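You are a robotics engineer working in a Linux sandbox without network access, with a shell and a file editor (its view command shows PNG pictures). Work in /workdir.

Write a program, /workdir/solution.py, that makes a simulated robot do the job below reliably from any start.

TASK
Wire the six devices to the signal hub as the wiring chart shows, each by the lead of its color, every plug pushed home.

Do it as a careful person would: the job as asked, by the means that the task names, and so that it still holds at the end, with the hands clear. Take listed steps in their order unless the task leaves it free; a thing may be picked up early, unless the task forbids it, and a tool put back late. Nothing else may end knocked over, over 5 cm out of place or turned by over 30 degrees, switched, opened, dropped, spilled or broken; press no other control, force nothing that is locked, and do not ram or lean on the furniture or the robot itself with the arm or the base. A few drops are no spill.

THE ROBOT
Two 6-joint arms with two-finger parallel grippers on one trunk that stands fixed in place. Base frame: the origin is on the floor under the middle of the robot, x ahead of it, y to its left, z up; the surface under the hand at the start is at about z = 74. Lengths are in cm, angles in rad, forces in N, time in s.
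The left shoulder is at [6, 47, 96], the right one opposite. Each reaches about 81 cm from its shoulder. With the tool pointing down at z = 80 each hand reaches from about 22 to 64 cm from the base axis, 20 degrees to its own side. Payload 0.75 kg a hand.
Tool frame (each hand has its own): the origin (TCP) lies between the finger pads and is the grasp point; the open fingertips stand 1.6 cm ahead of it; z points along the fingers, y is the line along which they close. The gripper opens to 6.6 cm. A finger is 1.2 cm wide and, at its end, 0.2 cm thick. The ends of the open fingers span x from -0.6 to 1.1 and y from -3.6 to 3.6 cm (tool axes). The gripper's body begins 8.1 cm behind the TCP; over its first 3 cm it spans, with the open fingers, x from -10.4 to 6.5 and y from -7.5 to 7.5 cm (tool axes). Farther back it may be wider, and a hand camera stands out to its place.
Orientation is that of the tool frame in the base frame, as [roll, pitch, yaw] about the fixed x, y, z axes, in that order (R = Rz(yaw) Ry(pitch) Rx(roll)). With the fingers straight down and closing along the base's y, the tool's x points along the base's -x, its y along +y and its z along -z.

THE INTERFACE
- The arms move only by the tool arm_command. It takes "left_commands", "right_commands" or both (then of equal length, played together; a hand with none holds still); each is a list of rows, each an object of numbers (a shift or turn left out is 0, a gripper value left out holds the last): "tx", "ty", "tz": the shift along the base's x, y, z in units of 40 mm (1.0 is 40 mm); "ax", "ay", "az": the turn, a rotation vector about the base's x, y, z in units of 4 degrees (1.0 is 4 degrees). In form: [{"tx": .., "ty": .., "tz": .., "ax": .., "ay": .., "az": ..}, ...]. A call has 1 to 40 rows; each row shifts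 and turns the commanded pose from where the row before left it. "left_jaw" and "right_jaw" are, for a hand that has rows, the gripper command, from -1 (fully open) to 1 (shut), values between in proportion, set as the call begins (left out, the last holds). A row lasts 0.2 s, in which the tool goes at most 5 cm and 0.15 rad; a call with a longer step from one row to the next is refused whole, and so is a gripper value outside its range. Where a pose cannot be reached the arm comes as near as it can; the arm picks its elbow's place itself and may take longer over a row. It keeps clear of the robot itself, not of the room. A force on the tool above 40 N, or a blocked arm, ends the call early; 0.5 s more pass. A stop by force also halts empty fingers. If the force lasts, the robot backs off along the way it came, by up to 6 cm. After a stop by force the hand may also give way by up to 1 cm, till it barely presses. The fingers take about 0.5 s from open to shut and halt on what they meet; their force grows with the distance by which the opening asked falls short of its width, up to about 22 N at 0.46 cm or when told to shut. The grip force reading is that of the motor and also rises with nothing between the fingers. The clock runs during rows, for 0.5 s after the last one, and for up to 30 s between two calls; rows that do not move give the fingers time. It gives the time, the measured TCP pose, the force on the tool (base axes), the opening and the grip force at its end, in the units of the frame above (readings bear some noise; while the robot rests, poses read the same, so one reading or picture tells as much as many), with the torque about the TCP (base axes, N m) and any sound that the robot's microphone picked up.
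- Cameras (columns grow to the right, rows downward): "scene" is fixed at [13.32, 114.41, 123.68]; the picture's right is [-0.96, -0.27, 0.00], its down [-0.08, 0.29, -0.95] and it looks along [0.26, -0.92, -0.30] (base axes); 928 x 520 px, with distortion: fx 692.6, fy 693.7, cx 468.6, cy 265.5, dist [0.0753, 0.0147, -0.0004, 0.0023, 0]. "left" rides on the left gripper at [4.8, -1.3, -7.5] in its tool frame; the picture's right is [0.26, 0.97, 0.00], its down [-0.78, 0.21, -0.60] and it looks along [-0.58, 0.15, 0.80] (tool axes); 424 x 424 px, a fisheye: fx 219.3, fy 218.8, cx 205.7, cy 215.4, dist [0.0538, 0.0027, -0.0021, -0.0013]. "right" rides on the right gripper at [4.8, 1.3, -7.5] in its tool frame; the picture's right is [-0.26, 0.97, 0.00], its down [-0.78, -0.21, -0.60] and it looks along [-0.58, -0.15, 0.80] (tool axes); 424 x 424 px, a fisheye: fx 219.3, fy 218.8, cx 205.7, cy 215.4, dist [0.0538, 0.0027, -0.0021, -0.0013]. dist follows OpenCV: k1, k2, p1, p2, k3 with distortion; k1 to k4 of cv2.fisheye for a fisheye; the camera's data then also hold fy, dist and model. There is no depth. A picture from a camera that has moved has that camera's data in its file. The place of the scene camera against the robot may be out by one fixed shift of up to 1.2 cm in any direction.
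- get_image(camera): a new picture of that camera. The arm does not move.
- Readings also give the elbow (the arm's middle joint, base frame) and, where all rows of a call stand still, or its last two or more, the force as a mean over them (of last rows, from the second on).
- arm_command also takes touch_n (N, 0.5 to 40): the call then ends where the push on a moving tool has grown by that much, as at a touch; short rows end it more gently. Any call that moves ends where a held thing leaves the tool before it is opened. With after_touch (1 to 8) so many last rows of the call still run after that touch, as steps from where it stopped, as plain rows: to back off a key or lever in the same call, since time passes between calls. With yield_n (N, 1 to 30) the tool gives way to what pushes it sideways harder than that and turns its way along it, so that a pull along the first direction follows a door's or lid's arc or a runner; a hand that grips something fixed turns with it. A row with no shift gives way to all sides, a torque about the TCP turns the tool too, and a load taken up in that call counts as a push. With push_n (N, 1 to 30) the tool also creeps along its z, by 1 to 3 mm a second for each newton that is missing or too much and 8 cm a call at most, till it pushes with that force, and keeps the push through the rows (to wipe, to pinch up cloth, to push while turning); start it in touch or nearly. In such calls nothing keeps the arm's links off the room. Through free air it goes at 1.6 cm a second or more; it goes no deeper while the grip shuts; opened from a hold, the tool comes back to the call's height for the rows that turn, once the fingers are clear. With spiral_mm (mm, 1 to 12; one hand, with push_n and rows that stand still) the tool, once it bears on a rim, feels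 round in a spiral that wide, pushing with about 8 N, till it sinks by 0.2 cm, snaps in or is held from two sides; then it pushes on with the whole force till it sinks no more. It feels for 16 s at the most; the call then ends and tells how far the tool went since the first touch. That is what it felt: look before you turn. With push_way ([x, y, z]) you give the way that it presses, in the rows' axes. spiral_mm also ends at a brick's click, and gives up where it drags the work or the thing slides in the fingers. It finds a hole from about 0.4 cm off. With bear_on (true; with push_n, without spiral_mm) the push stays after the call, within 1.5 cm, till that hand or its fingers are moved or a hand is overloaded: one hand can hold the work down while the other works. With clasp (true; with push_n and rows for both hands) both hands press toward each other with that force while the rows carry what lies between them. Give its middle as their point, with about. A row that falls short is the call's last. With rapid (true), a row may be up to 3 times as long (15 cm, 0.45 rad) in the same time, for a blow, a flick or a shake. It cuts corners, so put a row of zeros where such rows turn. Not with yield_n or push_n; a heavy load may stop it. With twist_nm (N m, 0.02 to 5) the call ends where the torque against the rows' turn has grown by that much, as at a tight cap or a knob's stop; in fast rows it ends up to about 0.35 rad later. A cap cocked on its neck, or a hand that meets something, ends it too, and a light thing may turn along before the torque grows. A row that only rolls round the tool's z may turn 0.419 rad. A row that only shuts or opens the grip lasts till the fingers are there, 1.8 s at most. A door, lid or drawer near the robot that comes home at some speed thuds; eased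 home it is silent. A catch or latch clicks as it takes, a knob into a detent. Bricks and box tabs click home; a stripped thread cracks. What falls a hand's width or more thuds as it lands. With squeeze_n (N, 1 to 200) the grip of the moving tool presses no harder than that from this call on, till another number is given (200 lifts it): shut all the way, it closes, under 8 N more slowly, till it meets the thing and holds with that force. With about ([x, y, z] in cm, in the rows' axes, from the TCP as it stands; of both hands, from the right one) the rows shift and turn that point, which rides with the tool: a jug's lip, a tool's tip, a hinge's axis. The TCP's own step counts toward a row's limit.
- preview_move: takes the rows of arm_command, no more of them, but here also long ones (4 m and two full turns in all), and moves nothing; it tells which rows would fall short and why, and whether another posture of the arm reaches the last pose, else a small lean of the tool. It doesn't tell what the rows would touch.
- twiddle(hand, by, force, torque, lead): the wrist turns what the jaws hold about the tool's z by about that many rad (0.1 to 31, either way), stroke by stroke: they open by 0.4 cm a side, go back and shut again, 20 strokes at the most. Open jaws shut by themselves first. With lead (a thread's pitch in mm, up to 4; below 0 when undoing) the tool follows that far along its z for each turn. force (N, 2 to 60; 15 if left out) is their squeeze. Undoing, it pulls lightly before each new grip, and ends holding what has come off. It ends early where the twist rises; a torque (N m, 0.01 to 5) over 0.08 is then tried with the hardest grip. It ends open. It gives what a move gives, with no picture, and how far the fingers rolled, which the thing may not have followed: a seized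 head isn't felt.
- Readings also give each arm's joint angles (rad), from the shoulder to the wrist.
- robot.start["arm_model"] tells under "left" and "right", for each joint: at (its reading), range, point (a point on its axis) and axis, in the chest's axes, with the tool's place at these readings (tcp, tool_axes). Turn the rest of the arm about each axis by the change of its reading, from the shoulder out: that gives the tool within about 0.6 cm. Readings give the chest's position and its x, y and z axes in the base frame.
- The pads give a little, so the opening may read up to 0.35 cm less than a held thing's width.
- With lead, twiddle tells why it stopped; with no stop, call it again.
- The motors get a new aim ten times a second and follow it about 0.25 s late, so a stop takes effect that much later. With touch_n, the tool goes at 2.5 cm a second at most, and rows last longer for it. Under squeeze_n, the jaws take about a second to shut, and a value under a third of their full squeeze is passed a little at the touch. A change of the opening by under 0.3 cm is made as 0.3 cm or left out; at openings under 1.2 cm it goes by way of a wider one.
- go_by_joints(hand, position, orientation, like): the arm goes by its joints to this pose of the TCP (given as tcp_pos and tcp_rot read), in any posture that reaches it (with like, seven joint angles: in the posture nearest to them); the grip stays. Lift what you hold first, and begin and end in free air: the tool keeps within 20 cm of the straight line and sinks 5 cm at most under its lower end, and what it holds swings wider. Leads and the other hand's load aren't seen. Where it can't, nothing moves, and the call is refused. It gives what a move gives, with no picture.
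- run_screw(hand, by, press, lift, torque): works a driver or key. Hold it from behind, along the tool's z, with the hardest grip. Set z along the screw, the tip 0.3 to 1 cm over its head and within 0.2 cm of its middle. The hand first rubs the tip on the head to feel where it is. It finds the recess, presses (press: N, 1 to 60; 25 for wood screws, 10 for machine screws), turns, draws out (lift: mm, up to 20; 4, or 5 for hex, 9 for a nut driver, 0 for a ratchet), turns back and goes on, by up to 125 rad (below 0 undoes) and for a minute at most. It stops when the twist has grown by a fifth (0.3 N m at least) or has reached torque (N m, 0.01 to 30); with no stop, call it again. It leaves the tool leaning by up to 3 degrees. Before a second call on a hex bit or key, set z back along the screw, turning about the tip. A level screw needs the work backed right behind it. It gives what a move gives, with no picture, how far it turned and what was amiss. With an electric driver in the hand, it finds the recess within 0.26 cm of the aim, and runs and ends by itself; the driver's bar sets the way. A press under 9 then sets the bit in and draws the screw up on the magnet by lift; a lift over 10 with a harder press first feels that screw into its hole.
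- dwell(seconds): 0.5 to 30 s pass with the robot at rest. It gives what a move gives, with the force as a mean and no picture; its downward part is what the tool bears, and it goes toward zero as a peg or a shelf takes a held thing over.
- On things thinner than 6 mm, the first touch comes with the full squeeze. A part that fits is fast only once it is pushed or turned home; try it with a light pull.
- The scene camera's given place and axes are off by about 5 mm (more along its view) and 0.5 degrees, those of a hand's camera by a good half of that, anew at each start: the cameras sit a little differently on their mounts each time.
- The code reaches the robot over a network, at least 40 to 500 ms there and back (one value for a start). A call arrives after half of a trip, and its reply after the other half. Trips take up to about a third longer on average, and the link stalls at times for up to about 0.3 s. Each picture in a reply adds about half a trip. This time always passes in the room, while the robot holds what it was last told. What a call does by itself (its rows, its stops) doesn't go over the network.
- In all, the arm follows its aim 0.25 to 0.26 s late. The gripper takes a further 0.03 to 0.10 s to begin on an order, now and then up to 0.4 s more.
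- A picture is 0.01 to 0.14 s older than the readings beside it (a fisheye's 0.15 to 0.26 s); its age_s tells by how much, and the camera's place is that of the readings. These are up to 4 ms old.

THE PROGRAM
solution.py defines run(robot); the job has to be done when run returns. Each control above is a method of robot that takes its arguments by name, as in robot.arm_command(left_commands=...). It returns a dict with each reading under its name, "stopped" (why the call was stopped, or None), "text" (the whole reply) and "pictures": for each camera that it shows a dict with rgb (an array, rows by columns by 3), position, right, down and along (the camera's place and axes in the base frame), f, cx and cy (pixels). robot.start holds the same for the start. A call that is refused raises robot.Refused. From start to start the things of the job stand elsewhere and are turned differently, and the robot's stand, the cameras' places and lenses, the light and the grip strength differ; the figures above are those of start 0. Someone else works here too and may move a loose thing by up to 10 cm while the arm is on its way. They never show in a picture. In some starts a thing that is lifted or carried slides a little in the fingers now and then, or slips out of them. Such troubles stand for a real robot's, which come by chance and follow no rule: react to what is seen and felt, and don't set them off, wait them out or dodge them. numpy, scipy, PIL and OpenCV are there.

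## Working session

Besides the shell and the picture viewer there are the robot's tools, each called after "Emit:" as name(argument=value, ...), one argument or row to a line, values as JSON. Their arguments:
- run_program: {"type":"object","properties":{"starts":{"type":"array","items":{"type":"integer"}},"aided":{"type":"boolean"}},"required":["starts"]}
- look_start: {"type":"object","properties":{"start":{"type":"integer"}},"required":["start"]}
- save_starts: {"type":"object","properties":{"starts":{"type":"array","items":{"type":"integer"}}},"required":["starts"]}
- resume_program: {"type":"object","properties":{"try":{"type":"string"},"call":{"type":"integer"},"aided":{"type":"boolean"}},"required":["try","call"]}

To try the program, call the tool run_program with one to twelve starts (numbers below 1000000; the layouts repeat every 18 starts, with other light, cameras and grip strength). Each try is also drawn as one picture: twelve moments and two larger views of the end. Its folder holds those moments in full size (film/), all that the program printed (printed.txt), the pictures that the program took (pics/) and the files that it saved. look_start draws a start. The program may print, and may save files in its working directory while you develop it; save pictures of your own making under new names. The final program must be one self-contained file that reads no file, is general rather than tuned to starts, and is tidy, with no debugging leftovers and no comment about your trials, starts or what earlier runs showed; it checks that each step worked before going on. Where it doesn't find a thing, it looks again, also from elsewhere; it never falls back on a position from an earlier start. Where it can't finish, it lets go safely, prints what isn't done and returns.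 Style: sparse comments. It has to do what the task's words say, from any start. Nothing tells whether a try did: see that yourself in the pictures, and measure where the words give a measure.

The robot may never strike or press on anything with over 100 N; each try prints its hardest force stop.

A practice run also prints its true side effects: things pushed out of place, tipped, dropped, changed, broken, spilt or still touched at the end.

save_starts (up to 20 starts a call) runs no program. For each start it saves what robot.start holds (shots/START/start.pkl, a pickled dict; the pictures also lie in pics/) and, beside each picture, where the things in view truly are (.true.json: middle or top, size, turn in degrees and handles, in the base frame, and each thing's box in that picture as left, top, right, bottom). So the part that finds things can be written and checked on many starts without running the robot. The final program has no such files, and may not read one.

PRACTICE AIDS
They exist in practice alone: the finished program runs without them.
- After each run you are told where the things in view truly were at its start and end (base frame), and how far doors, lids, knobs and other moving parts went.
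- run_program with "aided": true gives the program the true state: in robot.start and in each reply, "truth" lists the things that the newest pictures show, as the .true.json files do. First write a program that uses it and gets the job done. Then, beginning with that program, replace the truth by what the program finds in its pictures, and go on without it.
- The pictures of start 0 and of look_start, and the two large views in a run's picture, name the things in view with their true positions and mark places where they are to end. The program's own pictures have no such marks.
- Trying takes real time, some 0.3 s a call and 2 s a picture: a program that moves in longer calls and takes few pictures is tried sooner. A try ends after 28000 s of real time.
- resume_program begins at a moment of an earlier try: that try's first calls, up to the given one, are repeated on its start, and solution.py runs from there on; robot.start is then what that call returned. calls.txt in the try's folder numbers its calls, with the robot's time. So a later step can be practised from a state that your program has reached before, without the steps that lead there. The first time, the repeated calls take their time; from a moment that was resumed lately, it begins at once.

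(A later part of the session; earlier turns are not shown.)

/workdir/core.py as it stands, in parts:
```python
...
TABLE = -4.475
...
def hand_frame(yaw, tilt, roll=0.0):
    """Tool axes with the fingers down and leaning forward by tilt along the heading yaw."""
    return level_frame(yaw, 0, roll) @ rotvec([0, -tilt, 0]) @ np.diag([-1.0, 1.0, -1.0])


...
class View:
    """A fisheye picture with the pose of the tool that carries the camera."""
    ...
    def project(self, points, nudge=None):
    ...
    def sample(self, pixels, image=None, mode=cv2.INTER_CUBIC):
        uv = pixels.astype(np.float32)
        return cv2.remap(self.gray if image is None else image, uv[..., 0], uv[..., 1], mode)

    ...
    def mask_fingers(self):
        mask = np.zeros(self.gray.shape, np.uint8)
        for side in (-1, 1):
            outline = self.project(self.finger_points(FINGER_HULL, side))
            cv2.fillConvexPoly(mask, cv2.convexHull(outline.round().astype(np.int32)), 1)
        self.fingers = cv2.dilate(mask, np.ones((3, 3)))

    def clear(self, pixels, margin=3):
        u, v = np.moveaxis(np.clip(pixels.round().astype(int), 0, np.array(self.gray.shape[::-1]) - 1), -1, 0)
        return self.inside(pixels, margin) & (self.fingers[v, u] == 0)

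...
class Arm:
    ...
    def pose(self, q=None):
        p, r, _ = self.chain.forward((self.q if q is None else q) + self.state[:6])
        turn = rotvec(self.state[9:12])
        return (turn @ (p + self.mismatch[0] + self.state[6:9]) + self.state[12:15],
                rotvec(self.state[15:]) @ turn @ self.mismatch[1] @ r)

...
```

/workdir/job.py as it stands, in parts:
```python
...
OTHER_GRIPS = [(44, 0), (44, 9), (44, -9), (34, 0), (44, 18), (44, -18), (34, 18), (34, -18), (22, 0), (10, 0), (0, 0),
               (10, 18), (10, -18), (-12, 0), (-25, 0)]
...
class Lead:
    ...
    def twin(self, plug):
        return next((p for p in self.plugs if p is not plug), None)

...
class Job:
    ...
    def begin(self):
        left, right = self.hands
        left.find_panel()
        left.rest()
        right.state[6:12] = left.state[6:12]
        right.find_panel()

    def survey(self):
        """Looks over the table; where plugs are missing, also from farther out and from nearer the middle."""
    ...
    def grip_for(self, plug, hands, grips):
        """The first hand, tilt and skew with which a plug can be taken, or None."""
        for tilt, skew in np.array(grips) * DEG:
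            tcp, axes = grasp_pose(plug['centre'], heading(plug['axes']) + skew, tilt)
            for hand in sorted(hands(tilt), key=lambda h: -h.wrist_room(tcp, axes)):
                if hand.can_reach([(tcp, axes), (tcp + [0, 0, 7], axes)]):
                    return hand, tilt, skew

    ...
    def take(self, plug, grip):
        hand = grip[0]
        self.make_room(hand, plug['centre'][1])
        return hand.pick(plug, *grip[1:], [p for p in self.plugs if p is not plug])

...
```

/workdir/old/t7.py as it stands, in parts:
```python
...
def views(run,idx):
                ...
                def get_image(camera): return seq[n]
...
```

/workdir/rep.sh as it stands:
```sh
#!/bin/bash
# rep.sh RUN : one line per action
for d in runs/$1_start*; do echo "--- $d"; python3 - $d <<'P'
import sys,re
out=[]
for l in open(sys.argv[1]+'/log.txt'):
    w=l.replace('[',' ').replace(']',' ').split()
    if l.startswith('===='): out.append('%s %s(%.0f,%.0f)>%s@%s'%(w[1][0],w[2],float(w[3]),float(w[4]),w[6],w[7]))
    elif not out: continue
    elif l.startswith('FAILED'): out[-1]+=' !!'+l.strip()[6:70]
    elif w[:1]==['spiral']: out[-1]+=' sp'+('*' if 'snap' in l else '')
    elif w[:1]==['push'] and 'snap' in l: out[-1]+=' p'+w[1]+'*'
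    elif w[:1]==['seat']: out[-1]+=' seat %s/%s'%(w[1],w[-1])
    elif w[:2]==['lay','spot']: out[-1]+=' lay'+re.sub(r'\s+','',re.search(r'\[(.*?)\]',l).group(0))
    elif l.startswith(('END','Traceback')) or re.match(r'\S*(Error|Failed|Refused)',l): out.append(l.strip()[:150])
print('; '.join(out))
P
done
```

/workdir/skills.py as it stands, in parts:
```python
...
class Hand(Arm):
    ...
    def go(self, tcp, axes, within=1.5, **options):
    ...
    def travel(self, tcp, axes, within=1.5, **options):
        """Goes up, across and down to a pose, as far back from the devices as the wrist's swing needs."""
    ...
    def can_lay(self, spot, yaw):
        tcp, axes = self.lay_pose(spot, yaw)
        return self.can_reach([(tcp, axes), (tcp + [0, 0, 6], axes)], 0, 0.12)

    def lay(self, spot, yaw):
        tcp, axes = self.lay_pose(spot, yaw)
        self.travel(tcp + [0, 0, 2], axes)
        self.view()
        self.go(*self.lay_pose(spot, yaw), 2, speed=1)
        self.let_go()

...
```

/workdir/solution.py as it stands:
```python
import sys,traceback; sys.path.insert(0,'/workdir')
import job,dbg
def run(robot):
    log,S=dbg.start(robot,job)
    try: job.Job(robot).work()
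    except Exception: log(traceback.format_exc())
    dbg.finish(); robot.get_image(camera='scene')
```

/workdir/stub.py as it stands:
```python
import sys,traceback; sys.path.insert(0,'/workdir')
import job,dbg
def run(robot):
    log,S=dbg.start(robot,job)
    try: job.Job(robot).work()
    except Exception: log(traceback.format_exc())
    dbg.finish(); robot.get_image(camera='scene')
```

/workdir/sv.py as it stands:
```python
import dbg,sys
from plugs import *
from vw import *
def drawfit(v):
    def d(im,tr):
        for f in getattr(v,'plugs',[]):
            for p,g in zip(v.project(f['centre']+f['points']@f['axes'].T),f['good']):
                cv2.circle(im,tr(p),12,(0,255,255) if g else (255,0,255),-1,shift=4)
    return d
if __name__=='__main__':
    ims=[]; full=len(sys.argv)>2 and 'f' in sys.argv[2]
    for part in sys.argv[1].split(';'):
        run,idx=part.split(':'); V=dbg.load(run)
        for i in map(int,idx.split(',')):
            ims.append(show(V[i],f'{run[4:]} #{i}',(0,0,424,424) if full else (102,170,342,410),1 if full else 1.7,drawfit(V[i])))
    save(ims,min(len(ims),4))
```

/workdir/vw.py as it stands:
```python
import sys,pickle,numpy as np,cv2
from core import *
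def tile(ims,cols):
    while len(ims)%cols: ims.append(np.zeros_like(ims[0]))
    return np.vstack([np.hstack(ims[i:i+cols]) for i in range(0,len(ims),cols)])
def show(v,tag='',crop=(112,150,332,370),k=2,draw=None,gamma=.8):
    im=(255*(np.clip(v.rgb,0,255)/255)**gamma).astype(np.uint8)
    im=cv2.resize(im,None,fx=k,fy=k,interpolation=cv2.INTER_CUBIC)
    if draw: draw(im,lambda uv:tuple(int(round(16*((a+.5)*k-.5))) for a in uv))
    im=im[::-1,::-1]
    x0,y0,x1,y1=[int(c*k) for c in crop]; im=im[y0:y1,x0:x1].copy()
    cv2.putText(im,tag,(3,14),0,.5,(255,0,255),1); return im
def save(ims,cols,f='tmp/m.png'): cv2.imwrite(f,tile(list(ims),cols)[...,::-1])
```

```bash
cd /workdir; sed -i "s/out.append('%s %s(%.0f,%.0f)>%s@%s'%(w\[1\]\[0\],w\[2\],float(w\[3\]),float(w\[4\]),w\[6\],w\[7\]))/out.append('%s %s(%.0f,%.0f)>%s@%s'%(w[1][0],w[2],float(w[3]),float(w[4]),w[6],w[7]+('' if w[8]=='0' else '\/'+w[8])))/; s/    elif w\[:1\]==\['spiral'\]/    elif w[:1]==['hoist']: out[-1]+=' ^'+w[3]\n    elif w[:1]==['spiral']/" rep.sh; ./rep.sh 015; tail -5 runs/015_start14/log.txt | cut -c1-200; cat runs/015_start14/printed.txt | tail; tail -3 runs/015_start14/calls.txt | cut -c1-200; free -m; grep -h SURVEY runs/015_start*/log.txt | awk '{print $2}' | tr '\n' ' '
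```

```text
--- runs/015_start0
r white(-6,3)>park@44 ^-48.5 lay[-11.-39.5]; l red(-10,14)>4@44 sp* seat -1.65/1.00; l red(-6,21)>2@44 sp* seat -1.51/1.00; l blue(-6,30)>park@44/9 ^46.5 lay[-11.37.5]; l blue(-11,37)>park@44 ^48.5 lay[-11.39.5]; l yellow(-14,-5)>0@44 ^21.5 sp* seat -1.54/0.98; l yellow(-16,23)>3@44/-9 sp* seat -1.68/1.00; r black(-8,-23)>5@44/-18 ^8.7 sp sp sp sp* seat -1.5/0.56; l black(-10,8)>1@44 sp* seat -1.68/1.00; l blue(-11,39)>10@44 lay[-11.,-3.] ^8.0; r blue(-11,-3)>10@44 ^-13.5 p14* seat -1.56/1.00; r blue(-16,-15)>8@44/18 sp* seat -1.67/1.00; r white(-11,-40)>6@44 ^-14.7 sp* seat -1.76/1.00; r white(-16,-13)>9@44 sp* seat -1.61/0.96; r green(-6,-28)>7@41 ^-18.1 sp* seat -1.62/1.00; r green(-17,-12)>11@10/-18 !! the plug is out of reach; r green(-18,-14)>11@41 !! the plug is not where it was; r green(-18,-14)>11@44 !! the plug is not where it was; r green(-18,-14)>11@41 !! the plug is not where it was; r green(-18,-14)>11@41 !! the plug is not where it was; r green(-18,-14)>11@41 !! the plug is not where it was; r green(-18,-14)>11@41 !! the plug is not where it was; r green(-18,-14)>11@41 !! the plug is not where it was; r green(-18,-14)>11@44 !! the plug is not where it was; r green(-18,-14)>11@41 !! the plug is not where it was; r green(-18,-14)>11@44 !! the plug is not where it was; r green(-18,-14)>11@41 !! the plug is not where it was; END {11}
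--- runs/015_start14
r white(-8,3)>park@44 ^-39.5 lay[-11.-48.5]; l red(-11,16)>4@44 sp* seat -1.65/0.98; l red(-10,24)>2@44 sp p8* seat -1.59/1.00; l blue(-13,38)>park@44 ^36.5 lay[-11.45.5]; l yellow(-8,-9)>3@44 ^20.5 sp* seat -1.64/0.96; l yellow(-15,20)>0@44/-9 sp !! the plug has slid in the fingers lay[-11.,28.]; l yellow(-7,33)>0@44 p8* seat -1.58/0.98; r black(-12,-22)>5@44/-9 ^9.7 sp* seat -1.57/0.27; l black(-15,4)>1@10 lay[-11.,24.]; l black(-11,23)>1@44 sp* seat -1.46/0.89; l blue(-14,36)>10@34/18 lay[-11.,-1.] ^9.0; r green(-10,-28)>7@34 ^-16.1 sp sp* seat -1.61/1.00; r green(-17,-14)>11@44 p14* seat -1.51/0.98; r blue(-11,-1)>10@44 ^-17.5 p14* seat -1.64/0.98; r blue(-18,-17)>8@44 sp* seat -1.65/0.98; r white(-11,-49)>9@41 ^-1.5 !! the socket is out of reach with this grip lay[-10.,-17.]; r white(-10,-17)>9@44 sp p8* seat -1.63/0.98; r white(-14,-3)>6@44 sp sp sp !! the plug did not go in lay[-14.,0.]; r white(-14,0)>6@44/-9 sp* seat -1.81/0.98; END set()
--- runs/015_start3
l white(-7,7)>park@44 ^39.5 lay[-11.48.5]; l red(-7,24)>2@44 ^5.5 sp* seat -1.51/1.00; l red(-14,9)>4@44 sp p14* seat -1.65/0.98; r black(-8,-14)>5@44 ^11.7 sp sp* seat -1.48/0.52; l black(-11,8)>1@44 sp* seat -1.52/1.00; l blue(-4,30)>park@44 ^4.5 lay[-11.-4.5]; r yellow(-6,-18)>park@44 ^-39.5 lay[-11.-48.5]; r blue(-11,-4)>10@44 ^-13.5 p8* seat -1.56/1.00; r blue(-16,-10)>8@44 !! the plug is not where it was; r blue(-16,-10)>8@44 !! the plug is out of reach; r blue(-16,-10)>8@44 !! the plug is not where it was; r blue(-15,-10)>8@44 !! the plug is not where it was; r yellow(-11,-49)>3@34 lay[-11.,10.] ^27.0; r green(-4,-32)>7@44/9 ^-19.1 sp* seat -1.67/1.00; r green(-17,-24)>11@44 p8* seat -1.51/1.00; l yellow(-17,5)>3@41 ^26.5 sp* seat -1.62/0.98; l yellow(-13,10)>0@10 !! the plug is not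 where it was; l yellow(-13,10)>0@10 !! the socket is out of reach with this grip lay[-11.,28.]; l yellow(-11,26)>0@44/18 sp* seat -1.54/1.00; l white(-16,40)>9@10 lay[-14.,1.] ^8.0; r white(-13,1)>9@44 !! the plug is not where it was; r blue(-13,-8)>8@41 sp* seat -1.67/1.00; r white(-13,1)>9@44 !! the plug is not where it was; r white(-13,18)>6@44 ^-16.7 sp* seat -1.86/1.00; r white(-17,-17)>9@44 lay[-11.,-18.]; r white(-11,-17)>9@44 lay[-8.,-15.]; r white(-8,-15)>9@44 lay[-10.,-19.]; END {9}
--- runs/015_start7
l white(-12,3)>park@44 ^39.5 lay[-11.48.5]; l red(-7,16)>4@44 sp* seat -1.65/1.00; l red(-7,24)>2@44 sp* seat -1.55/1.00; l blue(-15,29)>park@44 ^48.5 lay[-11.39.5]; l yellow(-4,-2)>0@44/-9 ^21.5 p8* seat -1.55/1.00; l yellow(-15,20)>3@44/18 sp* seat -1.78/1.00; r black(-12,-24)>5@44 ^8.7 sp* seat -1.46/0.62; l black(-11,7)>1@44 sp sp* seat -1.55/0.81; l blue(-11,40)>10@44 lay[-11.,-3.] ^6.0; r blue(-11,-3)>10@44 ^-13.5 p8* seat -1.53/1.00; r blue(-14,9)>8@44 !! the plug is not where it was; r blue(-14,9)>8@44 !! the plug is not where it was; r blue(-14,9)>8@44 !! the plug is not where it was; r blue(-14,9)>8@44 !! the plug is not where it was; l white(-11,36)>9@34/18 lay[-17.,2.] ^9.0; r green(-3,-34)>7@44 ^-12.1 sp* seat -1.59/0.98; r green(-19,-18)>11@44 p14* seat -1.48/1.00; r white(-17,2)>9@44 ^-3.5 !! the socket is out of reach with this grip lay[-9.,-16.]; r blue(-13,9)>8@44 sp* seat -1.72/0.98; r white(-9,-16)>9@44 sp* seat -1.51/0.91; r white(-11,-4)>6@44 sp* seat -1.68/0.98; END set()
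   see [] 0 False [0. 0. 0. 0. 0. 0.] 0.0 #171
   see [] 0 False [0. 0. 0. 0. 0. 0.] 0.0 #172
SURVEY 2 
   options 
END set()
601 998.2 s arm_command
602 998.4 s get_image
603 999.9 s get_image
               total        used        free      shared  buff/cache   available
Mem:            3984         373        3003          13         840        3611
Swap:              0           0           0
2 2 2 2 2 2 2 2 2 2 2 2 2 2 2 2 6 6 6 6 6 6 6 6 6 6 6 2 2 2 2 2 2 2 2 2 2 2 2 2 2 2 2 2 2 2 2 4 4 4 4 4 4 4 4 4 4 4 4 4 4 2 2 2 2 2 2 2 2 2 2 2 2 2 4 4 4 4 4 4 4 4 4 4 4 4 4 4 4 4 2 2 2 2 2 2 
```

```bash
cd /workdir; ls -la runs/015_start*/views.pkl; cat > dbg.py <<'E'
import sys,os,pickle,numpy as np,skills,core
np.set_printoptions(precision=2,suppress=True,linewidth=200,legacy='1.25')
VIEWS=[]; COUNT=[0]; OUT=[]
def flush(keep):
    if not OUT: OUT.append(open('views.pkl','wb'))
    while len(VIEWS)>keep:
        v=VIEWS.pop(0)
        d={k:x for k,x in v.__dict__.items() if k not in ('gray','fingers','maps','seen')}; d['rgb']=v.rgb.astype(np.uint8); pickle.dump(d,OUT[0]); OUT[0].flush()
def start(robot,*mods):
    F=open('log.txt','w')
    def log(*a):
        a=list(a)
        for i,x in enumerate(a):
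            if isinstance(x,core.View):
                if not hasattr(x,'number'): x.number=COUNT[0]; COUNT[0]+=1; VIEWS.append(x); flush(2)
                a[i]='#%d'%x.number
        print(*a,file=F,flush=True)
    for m in (skills,)+mods: m.log=log
    try: S=int(os.getcwd().split('start')[-1].split('_')[0])
    except ValueError: S=-1
    return log,S
def finish(): flush(0)
class Lazy(list):
    def __getitem__(self,i):
        if isinstance(i,slice): return [self[j] for j in range(*i.indices(len(self)))]
        v=core.View.__new__(core.View); v.__dict__.update(list.__getitem__(self,i)); v.rgb=v.rgb.astype(np.float32); v.gray=v.rgb.mean(2); v.mask_fingers(); return v
    def __iter__(self): return (self[i] for i in range(len(self)))
def load(run):
    D=[]; f=open(f'/workdir/runs/{run}/views.pkl','rb')
    while True:
        try: d=pickle.load(f)
        except Exception: break
        D+=d if isinstance(d,list) else [d]
    for d in D: d.pop('maps',0)
    return Lazy(D)
E
cat > top.py <<'E'
import sys,dbg,cv2,numpy as np
from skills import *
from vw import *
def topmap(vs,k=5.4,x=(-30,3),y=(-54,54),h=.5):
    X,Y=np.meshgrid(np.arange(x[1],x[0],-1/k),np.arange(y[1],y[0],-1/k),indexing='ij'); G=np.stack([X,Y,X*0+TABLE+h],-1)
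    im=np.zeros(X.shape+(3,),np.float32); best=np.full(X.shape,1e9)
    for v in vs:
        uv=v.project(G); d=np.where(v.clear(uv),np.linalg.norm(G-v.eye,axis=-1),1e9); m=d<best
        im[m]=v.sample(uv,v.rgb)[m]; best=np.minimum(best,d)
    im=(255*(np.clip(im,0,255)/255)**.8).astype(np.uint8)
    tr=lambda p:(int((y[1]-p[1])*k),int((x[1]-p[0])*k))
    for v in vs:
        for p in getattr(v,'plugs',[]): cv2.line(im,tr(p['centre']),tr(p['centre']+2.5*p['axes'][:,0]),(255,0,255),1)
    return im
if __name__=='__main__':
    ims=[]
    for part in sys.argv[1].split(';'):
        run,_,sel=part.partition(':'); V=dbg.load(run); G=[]
        for i,d in enumerate(list.__iter__(V)):
            if d.get('survey',0)==1: G.append([])
            if d.get('survey',0): G[-1].append(i)
        for n,g in enumerate(G):
            if sel and not any(int(p.split('..')[0])%len(G)<=n<=int(p.split('..')[-1])%len(G) for p in sel.split(',')): continue
            im=topmap([V[i] for i in g]); cv2.putText(im,f'{run} s{n} #{g[0]}',(3,im.shape[0]-6),0,.5,(255,0,255),1); ims.append(im)
    save(ims,3)
E
rm -f tmp/m.png; python3 top.py "015_start0:1,3..16;015_start7:1,4..10,14..20"
```

```text
-rw-r--r-- 1 agent agent 497368070 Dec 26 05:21 runs/015_start0/views.pkl
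-rw-r--r-- 1 agent agent 294015664 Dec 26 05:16 runs/015_start14/views.pkl
-rw-r--r-- 1 agent agent 472864931 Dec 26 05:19 runs/015_start3/views.pkl
-rw-r--r-- 1 agent agent 416528692 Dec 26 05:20 runs/015_start7/views.pkl
```

View /workdir/tmp/m.png

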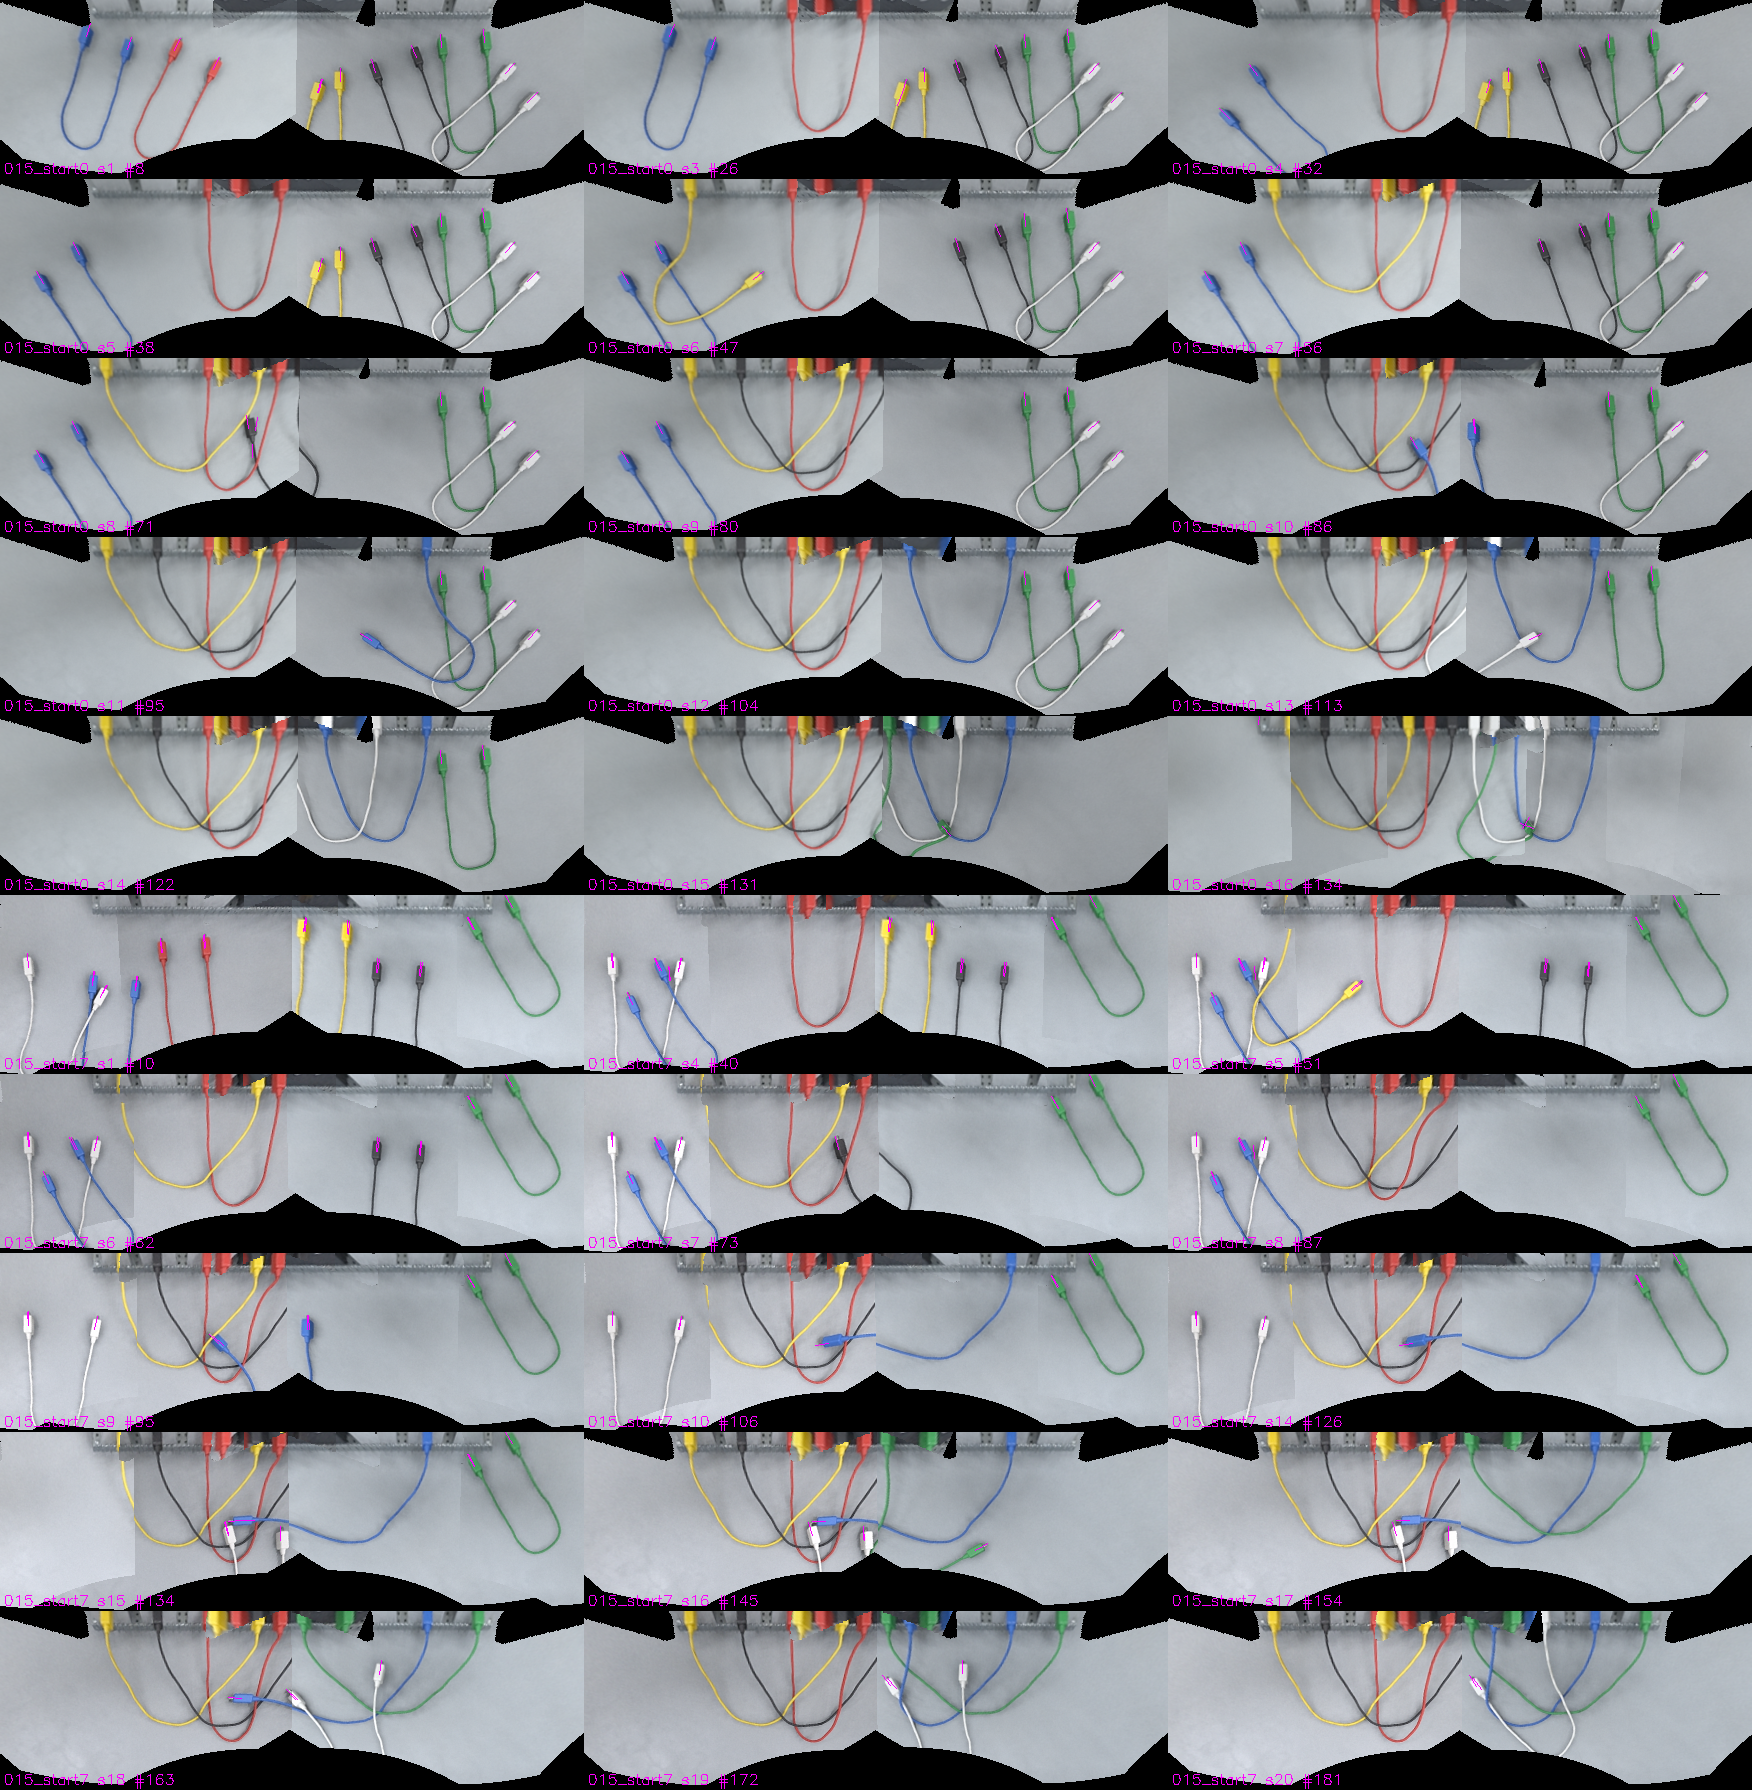

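```bash
cd /workdir; awk '/==== right blue/{n++} n==1' runs/015_start7/log.txt | cut -c1-140 | head -24; echo; grep -B3 'not where' runs/015_start7/log.txt | cut -c1-170 | head -10;  grep -B3 'not where' runs/015_start3/log.txt | grep -E 'see|spot'| cut -c1-170; awk '/==== right white/{n++} n==4' runs/015_start3/log.txt | cut -c1-140 | head -24
```

```text
==== right blue [-11.08  -3.02  -3.76] 10 44 0
   go right [-11.63  -3.01   3.56] miss 1.02 [-1.04  0.77  1.91] [-3. -7.  3.]  snap
   see [7, 11, 10] 28 True [ 0.01 -0.01 -0.02 -0.01 -0.03 -0.07] 0.3 #99
   spot [-11.12  -3.11  -3.6 ] [-1.17  3.5   0.04] 0 [1.0, 0.96]
   go right [-11.67  -3.11   0.2 ] miss 0.07 [-1.07  0.71  1.96] [-3. -3.  3.]  snap
   see [7] 17 True [ 0.   -0.02  0.    0.05  0.02  0.03] 0.4 #100
   spot [-11.12  -3.12  -3.59] [ 0.33  3.35 -0.01] 1 [0.98, 0.98]
   go right [-11.67  -3.12  -2.29] miss 0.19 [-1.13  0.69  2.02] [-4. -7.  4.]  snap
   shut 1.4 [-0.01 -0.07 -0.09] 0.7 0.7
   go right [-11.68  -3.19   5.  ] miss 0.32 [-0.97  0.77  1.81] [ 2.  4. -4.]  snap
   see [9, 10, 11] 30 True [-0.05  0.01 -0.02 -0.03 -0.14 -0.02] 0.7 #101
   hold 0.95 3 [ 0.7  -0.02 -1.29] [ 0.04 -0.28  1.02]
   hoist 13 > -13.5
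   go right [-9.54 15.18 42.  ] miss 1.74 [-0.91  0.68  0.97] [ -6. -15.  -5.]  snap
   go right [ -9.  -13.5  42. ] miss 1.01 [-0.65  1.35  0.96] [4. 6. 2.]  snap
   go right [ -9.  -13.5  30. ] miss 0.27 [-0.77  1.    1.26] [2. 5. 3.]  snap
   go right [ -6.93 -24.46   5.  ] miss 1.15 [-1.71  0.43  2.29] [0. 2. 3.]  snap
   go right [ -6.93 -24.46   1.3 ] miss 0.66 [-1.93  0.47  2.54] [-5. -3.  4.]  snap
   see [8, 9] 21 True [ 0.    0.03 -0.03  0.03  0.23 -0.12] 0.9 #102
   hold 1.00 3 [ 0.68 -0.01 -1.29] [ 0.15 -3.44  0.61]
   tip [-3.36 -0.12  0.8 ]
   go right [ -4.64 -24.48   1.32] miss 0.25 [-1.8   0.39  2.33] [-6. -3.  3.]  snap
   see [9] 20 True [-0.03  0.   -0.02  0.03  0.    0.03] 0.5 #103
   hold 1.00 3 [ 0.65 -0.01 -1.27] [ 0.25 -3.29  0.55]

   go right [-13.65   8.2    4.75] miss 1.48 [ 0.68  0.8  -1.2 ] [-8. -8.  3.]  snap
   see [] 8 True [ 0.14 -0.14 -0.01  0.07 -0.18 -0.48] 2.3 #110
   spot [-13.95  10.27  -3.6 ] [23.43 23.91 -5.04] 99 [0.46, 0.49, 0.4]
FAILED the plug is not where it was
--
   go right [-13.69   8.25   4.81] miss 0.08 [ 0.7   0.79 -1.23] [-0. -0. -5.]  snap
   see [] 9 True [ 0.06 -0.09  0.02  0.13 -0.13 -0.27] 1.4 #115
   spot [-13.81   8.51  -2.19] [27.09 21.7  -5.3 ] 101 [0.32, 0.29, 0.17]
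FAILED the plug is not where it was
--
   see [9] 12 True [ 0.01 -0.26 -0.03 -0.07 -0.18  0.17] 2.6 #88
   spot [-15.74 -10.55  -3.65] [-4.51 -1.87 -0.07] -96 [0.37, 0.49]
   see [9] 13 True [ 0.   -0.22 -0.06  0.   -0.08  0.13] 2.3 #98
   spot [-15.77 -10.57  -3.62] [-4.75 -1.72 -0.07] -95 [0.33, 0.43]
   see [9] 12 True [-0.01 -0.15 -0.04 -0.05 -0.09  0.12] 1.6 #103
   spot [-16.92 -12.06  -3.61] [ 1.37  2.85 -0.03] 59 [0.1, 0.49]
   see [] 0 False [0. 0. 0. 0. 0. 0.] 0.0 #143
   spot [-14.23   9.65  -3.76] [ 1.2  -1.2   0.01] -39 [0.35, 0.41]
   see [9] 11 True [ 0.    0.    0.02  0.07 -0.16 -0.02] 0.8 #169
   spot [-12.88   0.43  -3.43] [16.64 -2.59  0.38] -38 [0.49, 0.37]
   see [9] 14 True [ 0.02  0.04 -0.04 -0.01  0.    0.13] 1.1 #182
   spot [-12.95   0.53  -3.32] [ 9.41 -0.48  0.04] -39 [0.52]
==== right white [-16.87 -17.07  -3.64] 9 44 0
   go right [-16.86 -16.52   3.66] miss 0.50 [-0.4   1.43  2.68] [-6. -8.  2.]  snap
   see [] 12 True [ 0.05 -0.15 -0.    0.08 -0.06  0.11] 1.6 #194
   spot [-17.   -17.03  -3.28] [-50.8   -0.55  -0.26] -94 [0.96, 0.84]
   go right [-16.95 -16.48   0.52] miss 0.31 [-0.43  1.57  2.75] [-6. -9.  3.]  snap
   see [] 10 True [-0.   -0.03 -0.02  0.02  0.06  0.05] 0.5 #195
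   spot [-17.03 -16.95  -3.28] [-50.73  -0.48  -0.23] -94 [0.98, 0.62]
   go right [-16.99 -16.41  -1.98] miss 0.40 [-0.42  1.54  2.77] [-4. -8.  4.]  snap
   go right [-16.99 -16.41  -1.98] miss 0.11 [-0.42  1.54  2.77] [ -5. -10.   4.]  snap
   shut 1.96 [ 0.04 -0.01 -0.05] 0.7 0.7
   go right [-16.95 -16.42   5.  ] miss 0.15 [-0.42  1.66  2.72] [ 7.  9. -5.]  snap
   see [] 9 True [ 0.   -0.07 -0.01  0.02  0.02  0.03] 0.8 #196
   hold 0.65 35 [ 0.53  0.   -1.26] [ 0.   -0.02  0.  ]
   lay spot (-3.8400000000000003, array([-11., -18.]), -0.2897246558310587)
   go right [-11.51 -17.85   5.  ] miss 0.39 [-1.18  0.75  2.15] [ 3.  7. -5.]  snap
   go right [-11.51 -17.85  -0.38] miss 0.39 [-1.34  0.71  2.38] [-4. -5.  4.]  snap
   see [] 10 True [ 0.01  0.04  0.02  0.03 -0.05  0.03] 0.5 #197
   go right [-11.51 -17.85  -2.38] miss 0.55 [-1.43  0.71  2.48] [-5. -7. 12.]  snap
   go right [-12.45 -17.55   1.77] miss 0.17 [-1.32  0.74  2.36] [ 5.  6. -6.]  snap
   go right [-12.44 -17.65   5.  ] miss 0.20 [-1.23  0.77  2.23] [ 3.  2. -4.]  snap
   go right [-17. -23.  17.] miss 0.59 [-0.23  0.96  0.85] [-0. -0. -5.]  snap
   see [] 0 False [0. 0. 0. 0. 0. 0.] 0.0 #198
   see [] 0 False [0. 0. 0. 0. 0. 0.] 0.0 #199
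SURVEY 2 whi(-11,-17,-60|1.0)
```

```bash
cd /workdir; rm -f tmp/m.png; python3 sv.py "015_start7:110,115;015_start3:88,103,143,169,182,196;015_start0:$(grep -B2 'not where' runs/015_start0/log.txt | grep see | head -2 | sed 's/.*#//' | paste -sd,)"; rm -f runs/01[0-4]*/views.pkl; df -h /workdir | tail -1
```

```text
/dev/vda        252G  4.8G   77G   6% /
```

View /workdir/tmp/m.png

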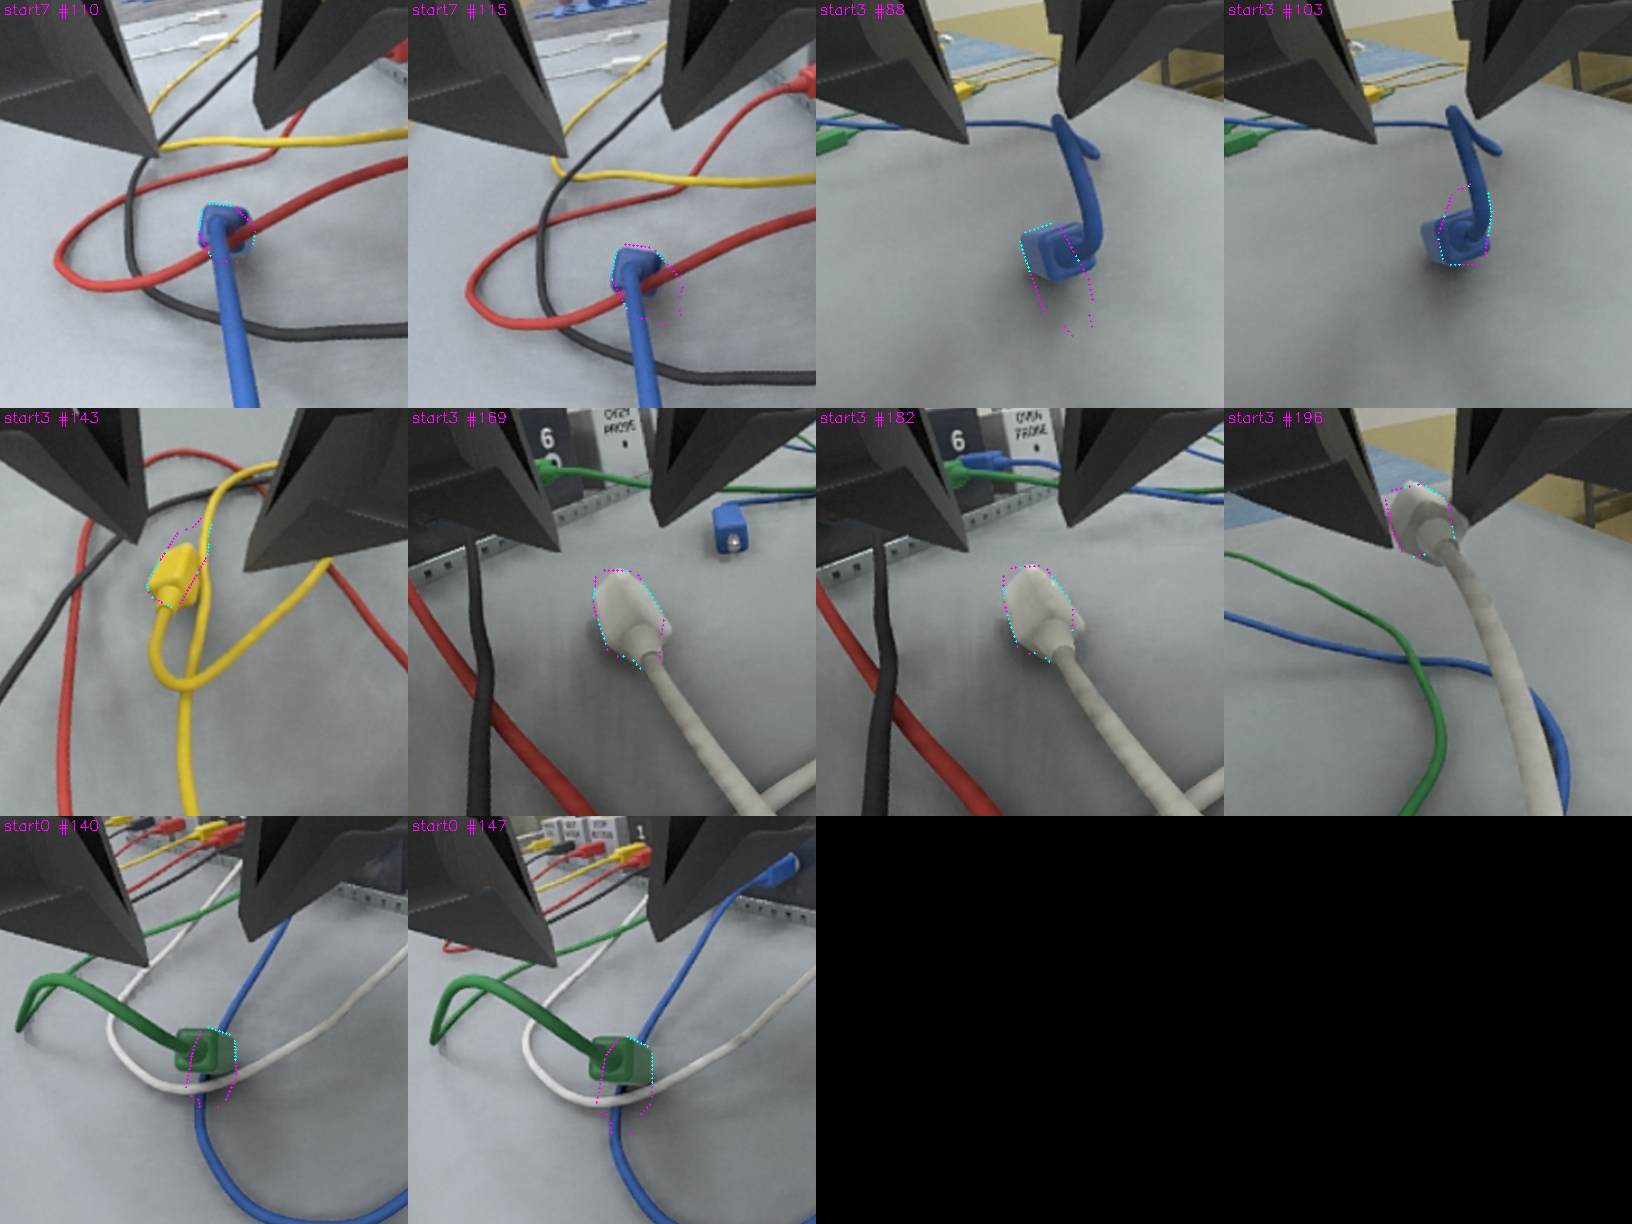

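```bash
cd /workdir; cat > e2.py <<'E'
from job import *
import job
def work(robot,log):
    J=Job(robot); J.begin(); L,R=J.hands
    def truth(tag,c,hand):
        r=robot.get_image(camera='scene'); T=r['truth']; T=T['things'] if isinstance(T,dict) else T
        A=hand.pose()[0]; P=[t for t in T if t['name']==c+' plug']
        P=[(np.array(t['centre'])-[52,-4,78.475],t['yaw'],t['tilt']) for t in P]
        log('T',tag,A.round(),[(p[0].round(1),p[1]+90,p[2]) for p in P if np.linalg.norm(p[0]-A)>3])
    lead=[l for l in J.leads if l.colour=='blue'][0]; hand=L
    for n,(side,fore,back,flat) in enumerate([(1,-9,-9,0),(1,-2,-13,1),(-1,-2,-13,1),(1,-2,-13,0),(-1,-4,-17,1),(1,-4,-4,1)]):
        J.survey(); P=sorted(lead.plugs,key=lambda p:p['centre'][1]); plug=P[-1 if side>0 else 0]
        grip=J.grip_for(plug,lambda t:[hand],OTHER_GRIPS); log('====',n,side,fore,back,flat,plug['centre'],grip[1:])
        J.take(plug,grip); land=42-5*side
        yb=(lead.twin(plug) or plug)['centre'][1]
        hand.travel(np.array([-9,yb,42]),hand_frame(0,48*DEG),3); truth('up','blue',hand)
        hand.go([fore,land,42],hand_frame(0,48*DEG),3,speed=3); truth('over','blue',hand); robot.dwell(seconds=1.5); truth('over','blue',hand)
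        hand.go([fore,land,36],hand_frame(0,48*DEG),3,speed=2); truth('touch','blue',hand)
        hand.go([back,land+3*side,24],hand_frame(0,44*DEG),3,speed=2); truth('down','blue',hand)
        turn=lambda y:hand_frame((25 if y>36 else 0)*DEG,44*DEG)
        if flat:
            y=min(land+14*side,50); hand.travel(np.array([-12,y,1]),turn(y),3); truth('flat','blue',hand)
        y=land+10*side
        hand.travel(np.array([-5,y,1.3]),turn(y),3); truth('socket','blue',hand)
        hand.lay([-11,y],next(a for a in np.array([0,10,20,30,40])*DEG if hand.can_lay([-11,y],a)));truth('laid','blue',hand)
    J.survey()
E
sed 's/import job,dbg/import job,dbg,e2/; s/job.Job(robot).work()/e2.work(robot,log)/' stub.py > solution.py; cat solution.py
```

```text
import sys,traceback; sys.path.insert(0,'/workdir')
import job,dbg,e2
def run(robot):
    log,S=dbg.start(robot,job)
    try: e2.work(robot,log)
    except Exception: log(traceback.format_exc())
    dbg.finish(); robot.get_image(camera='scene')
```

Emit:
run_program(
  starts=[0],
  aided=true,
)

```text
start 0: the program ran to its end; ended at 392 s after 224 calls; force stops 0; side effects: none; picture: runs/016_start0/film.png
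truly, at the start (base frame, cm): yellow lead middle [27.2, -10.6, 74.4]; yellow plug middle [38.4, -4.9, 74.7], turned -86.0 degrees; yellow plug middle [39.9, -13.1, 74.7], turned -81.0 degrees; black lead middle [31.7, -27.6, 74.3]; black plug middle [41.6, -19.6, 74.7], turned -70.0 degrees; black plug middle [44.4, -27.1, 74.7], turned -70.0 degrees; red lead middle [33.2, 19.4, 74.3]; red plug middle [45.7, 17.6, 74.7], turned -117.0 degrees; red plug middle [42.1, 10.4, 74.7], turned -117.0 degrees; white lead middle [33.8, -3.9, 74.3]; white plug middle [46.4, -1.5, 74.7], turned -97.0 degrees; white plug middle [45.0, -9.4, 74.7], turned -92.0 degrees; blue lead middle [35.6, 33.9, 74.3]; blue plug middle [48.3, 34.1, 74.7], turned -108.0 degrees; blue plug middle [45.8, 26.4, 74.7], turned -108.0 degrees; green lead middle [34.6, -37.2, 74.3]
truly, at the end (base frame, cm): yellow lead middle [27.2, -10.6, 74.4]; yellow plug middle [38.4, -4.9, 74.7], turned -86.0 degrees; yellow plug middle [39.9, -13.1, 74.7], turned -81.0 degrees; black lead middle [31.7, -27.6, 74.3]; black plug middle [41.6, -19.6, 74.7], turned -70.0 degrees; black plug middle [44.4, -27.1, 74.7], turned -70.0 degrees; red lead middle [33.2, 19.4, 74.3]; red plug middle [45.7, 17.6, 74.7], turned -117.0 degrees; red plug middle [42.1, 10.4, 74.7], turned -117.0 degrees; white lead middle [33.8, -3.9, 74.3]; white plug middle [46.4, -1.5, 74.7], turned -97.0 degrees; white plug middle [45.0, -9.4, 74.7], turned -92.0 degrees; blue lead middle [28.7, 38.6, 74.4]; blue plug middle [41.1, 42.9, 74.9], turned -82.0 degrees; blue plug middle [40.2, 33.7, 74.8], turned -95.0 degrees; green lead middle [34.6, -37.2, 74.3]
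```

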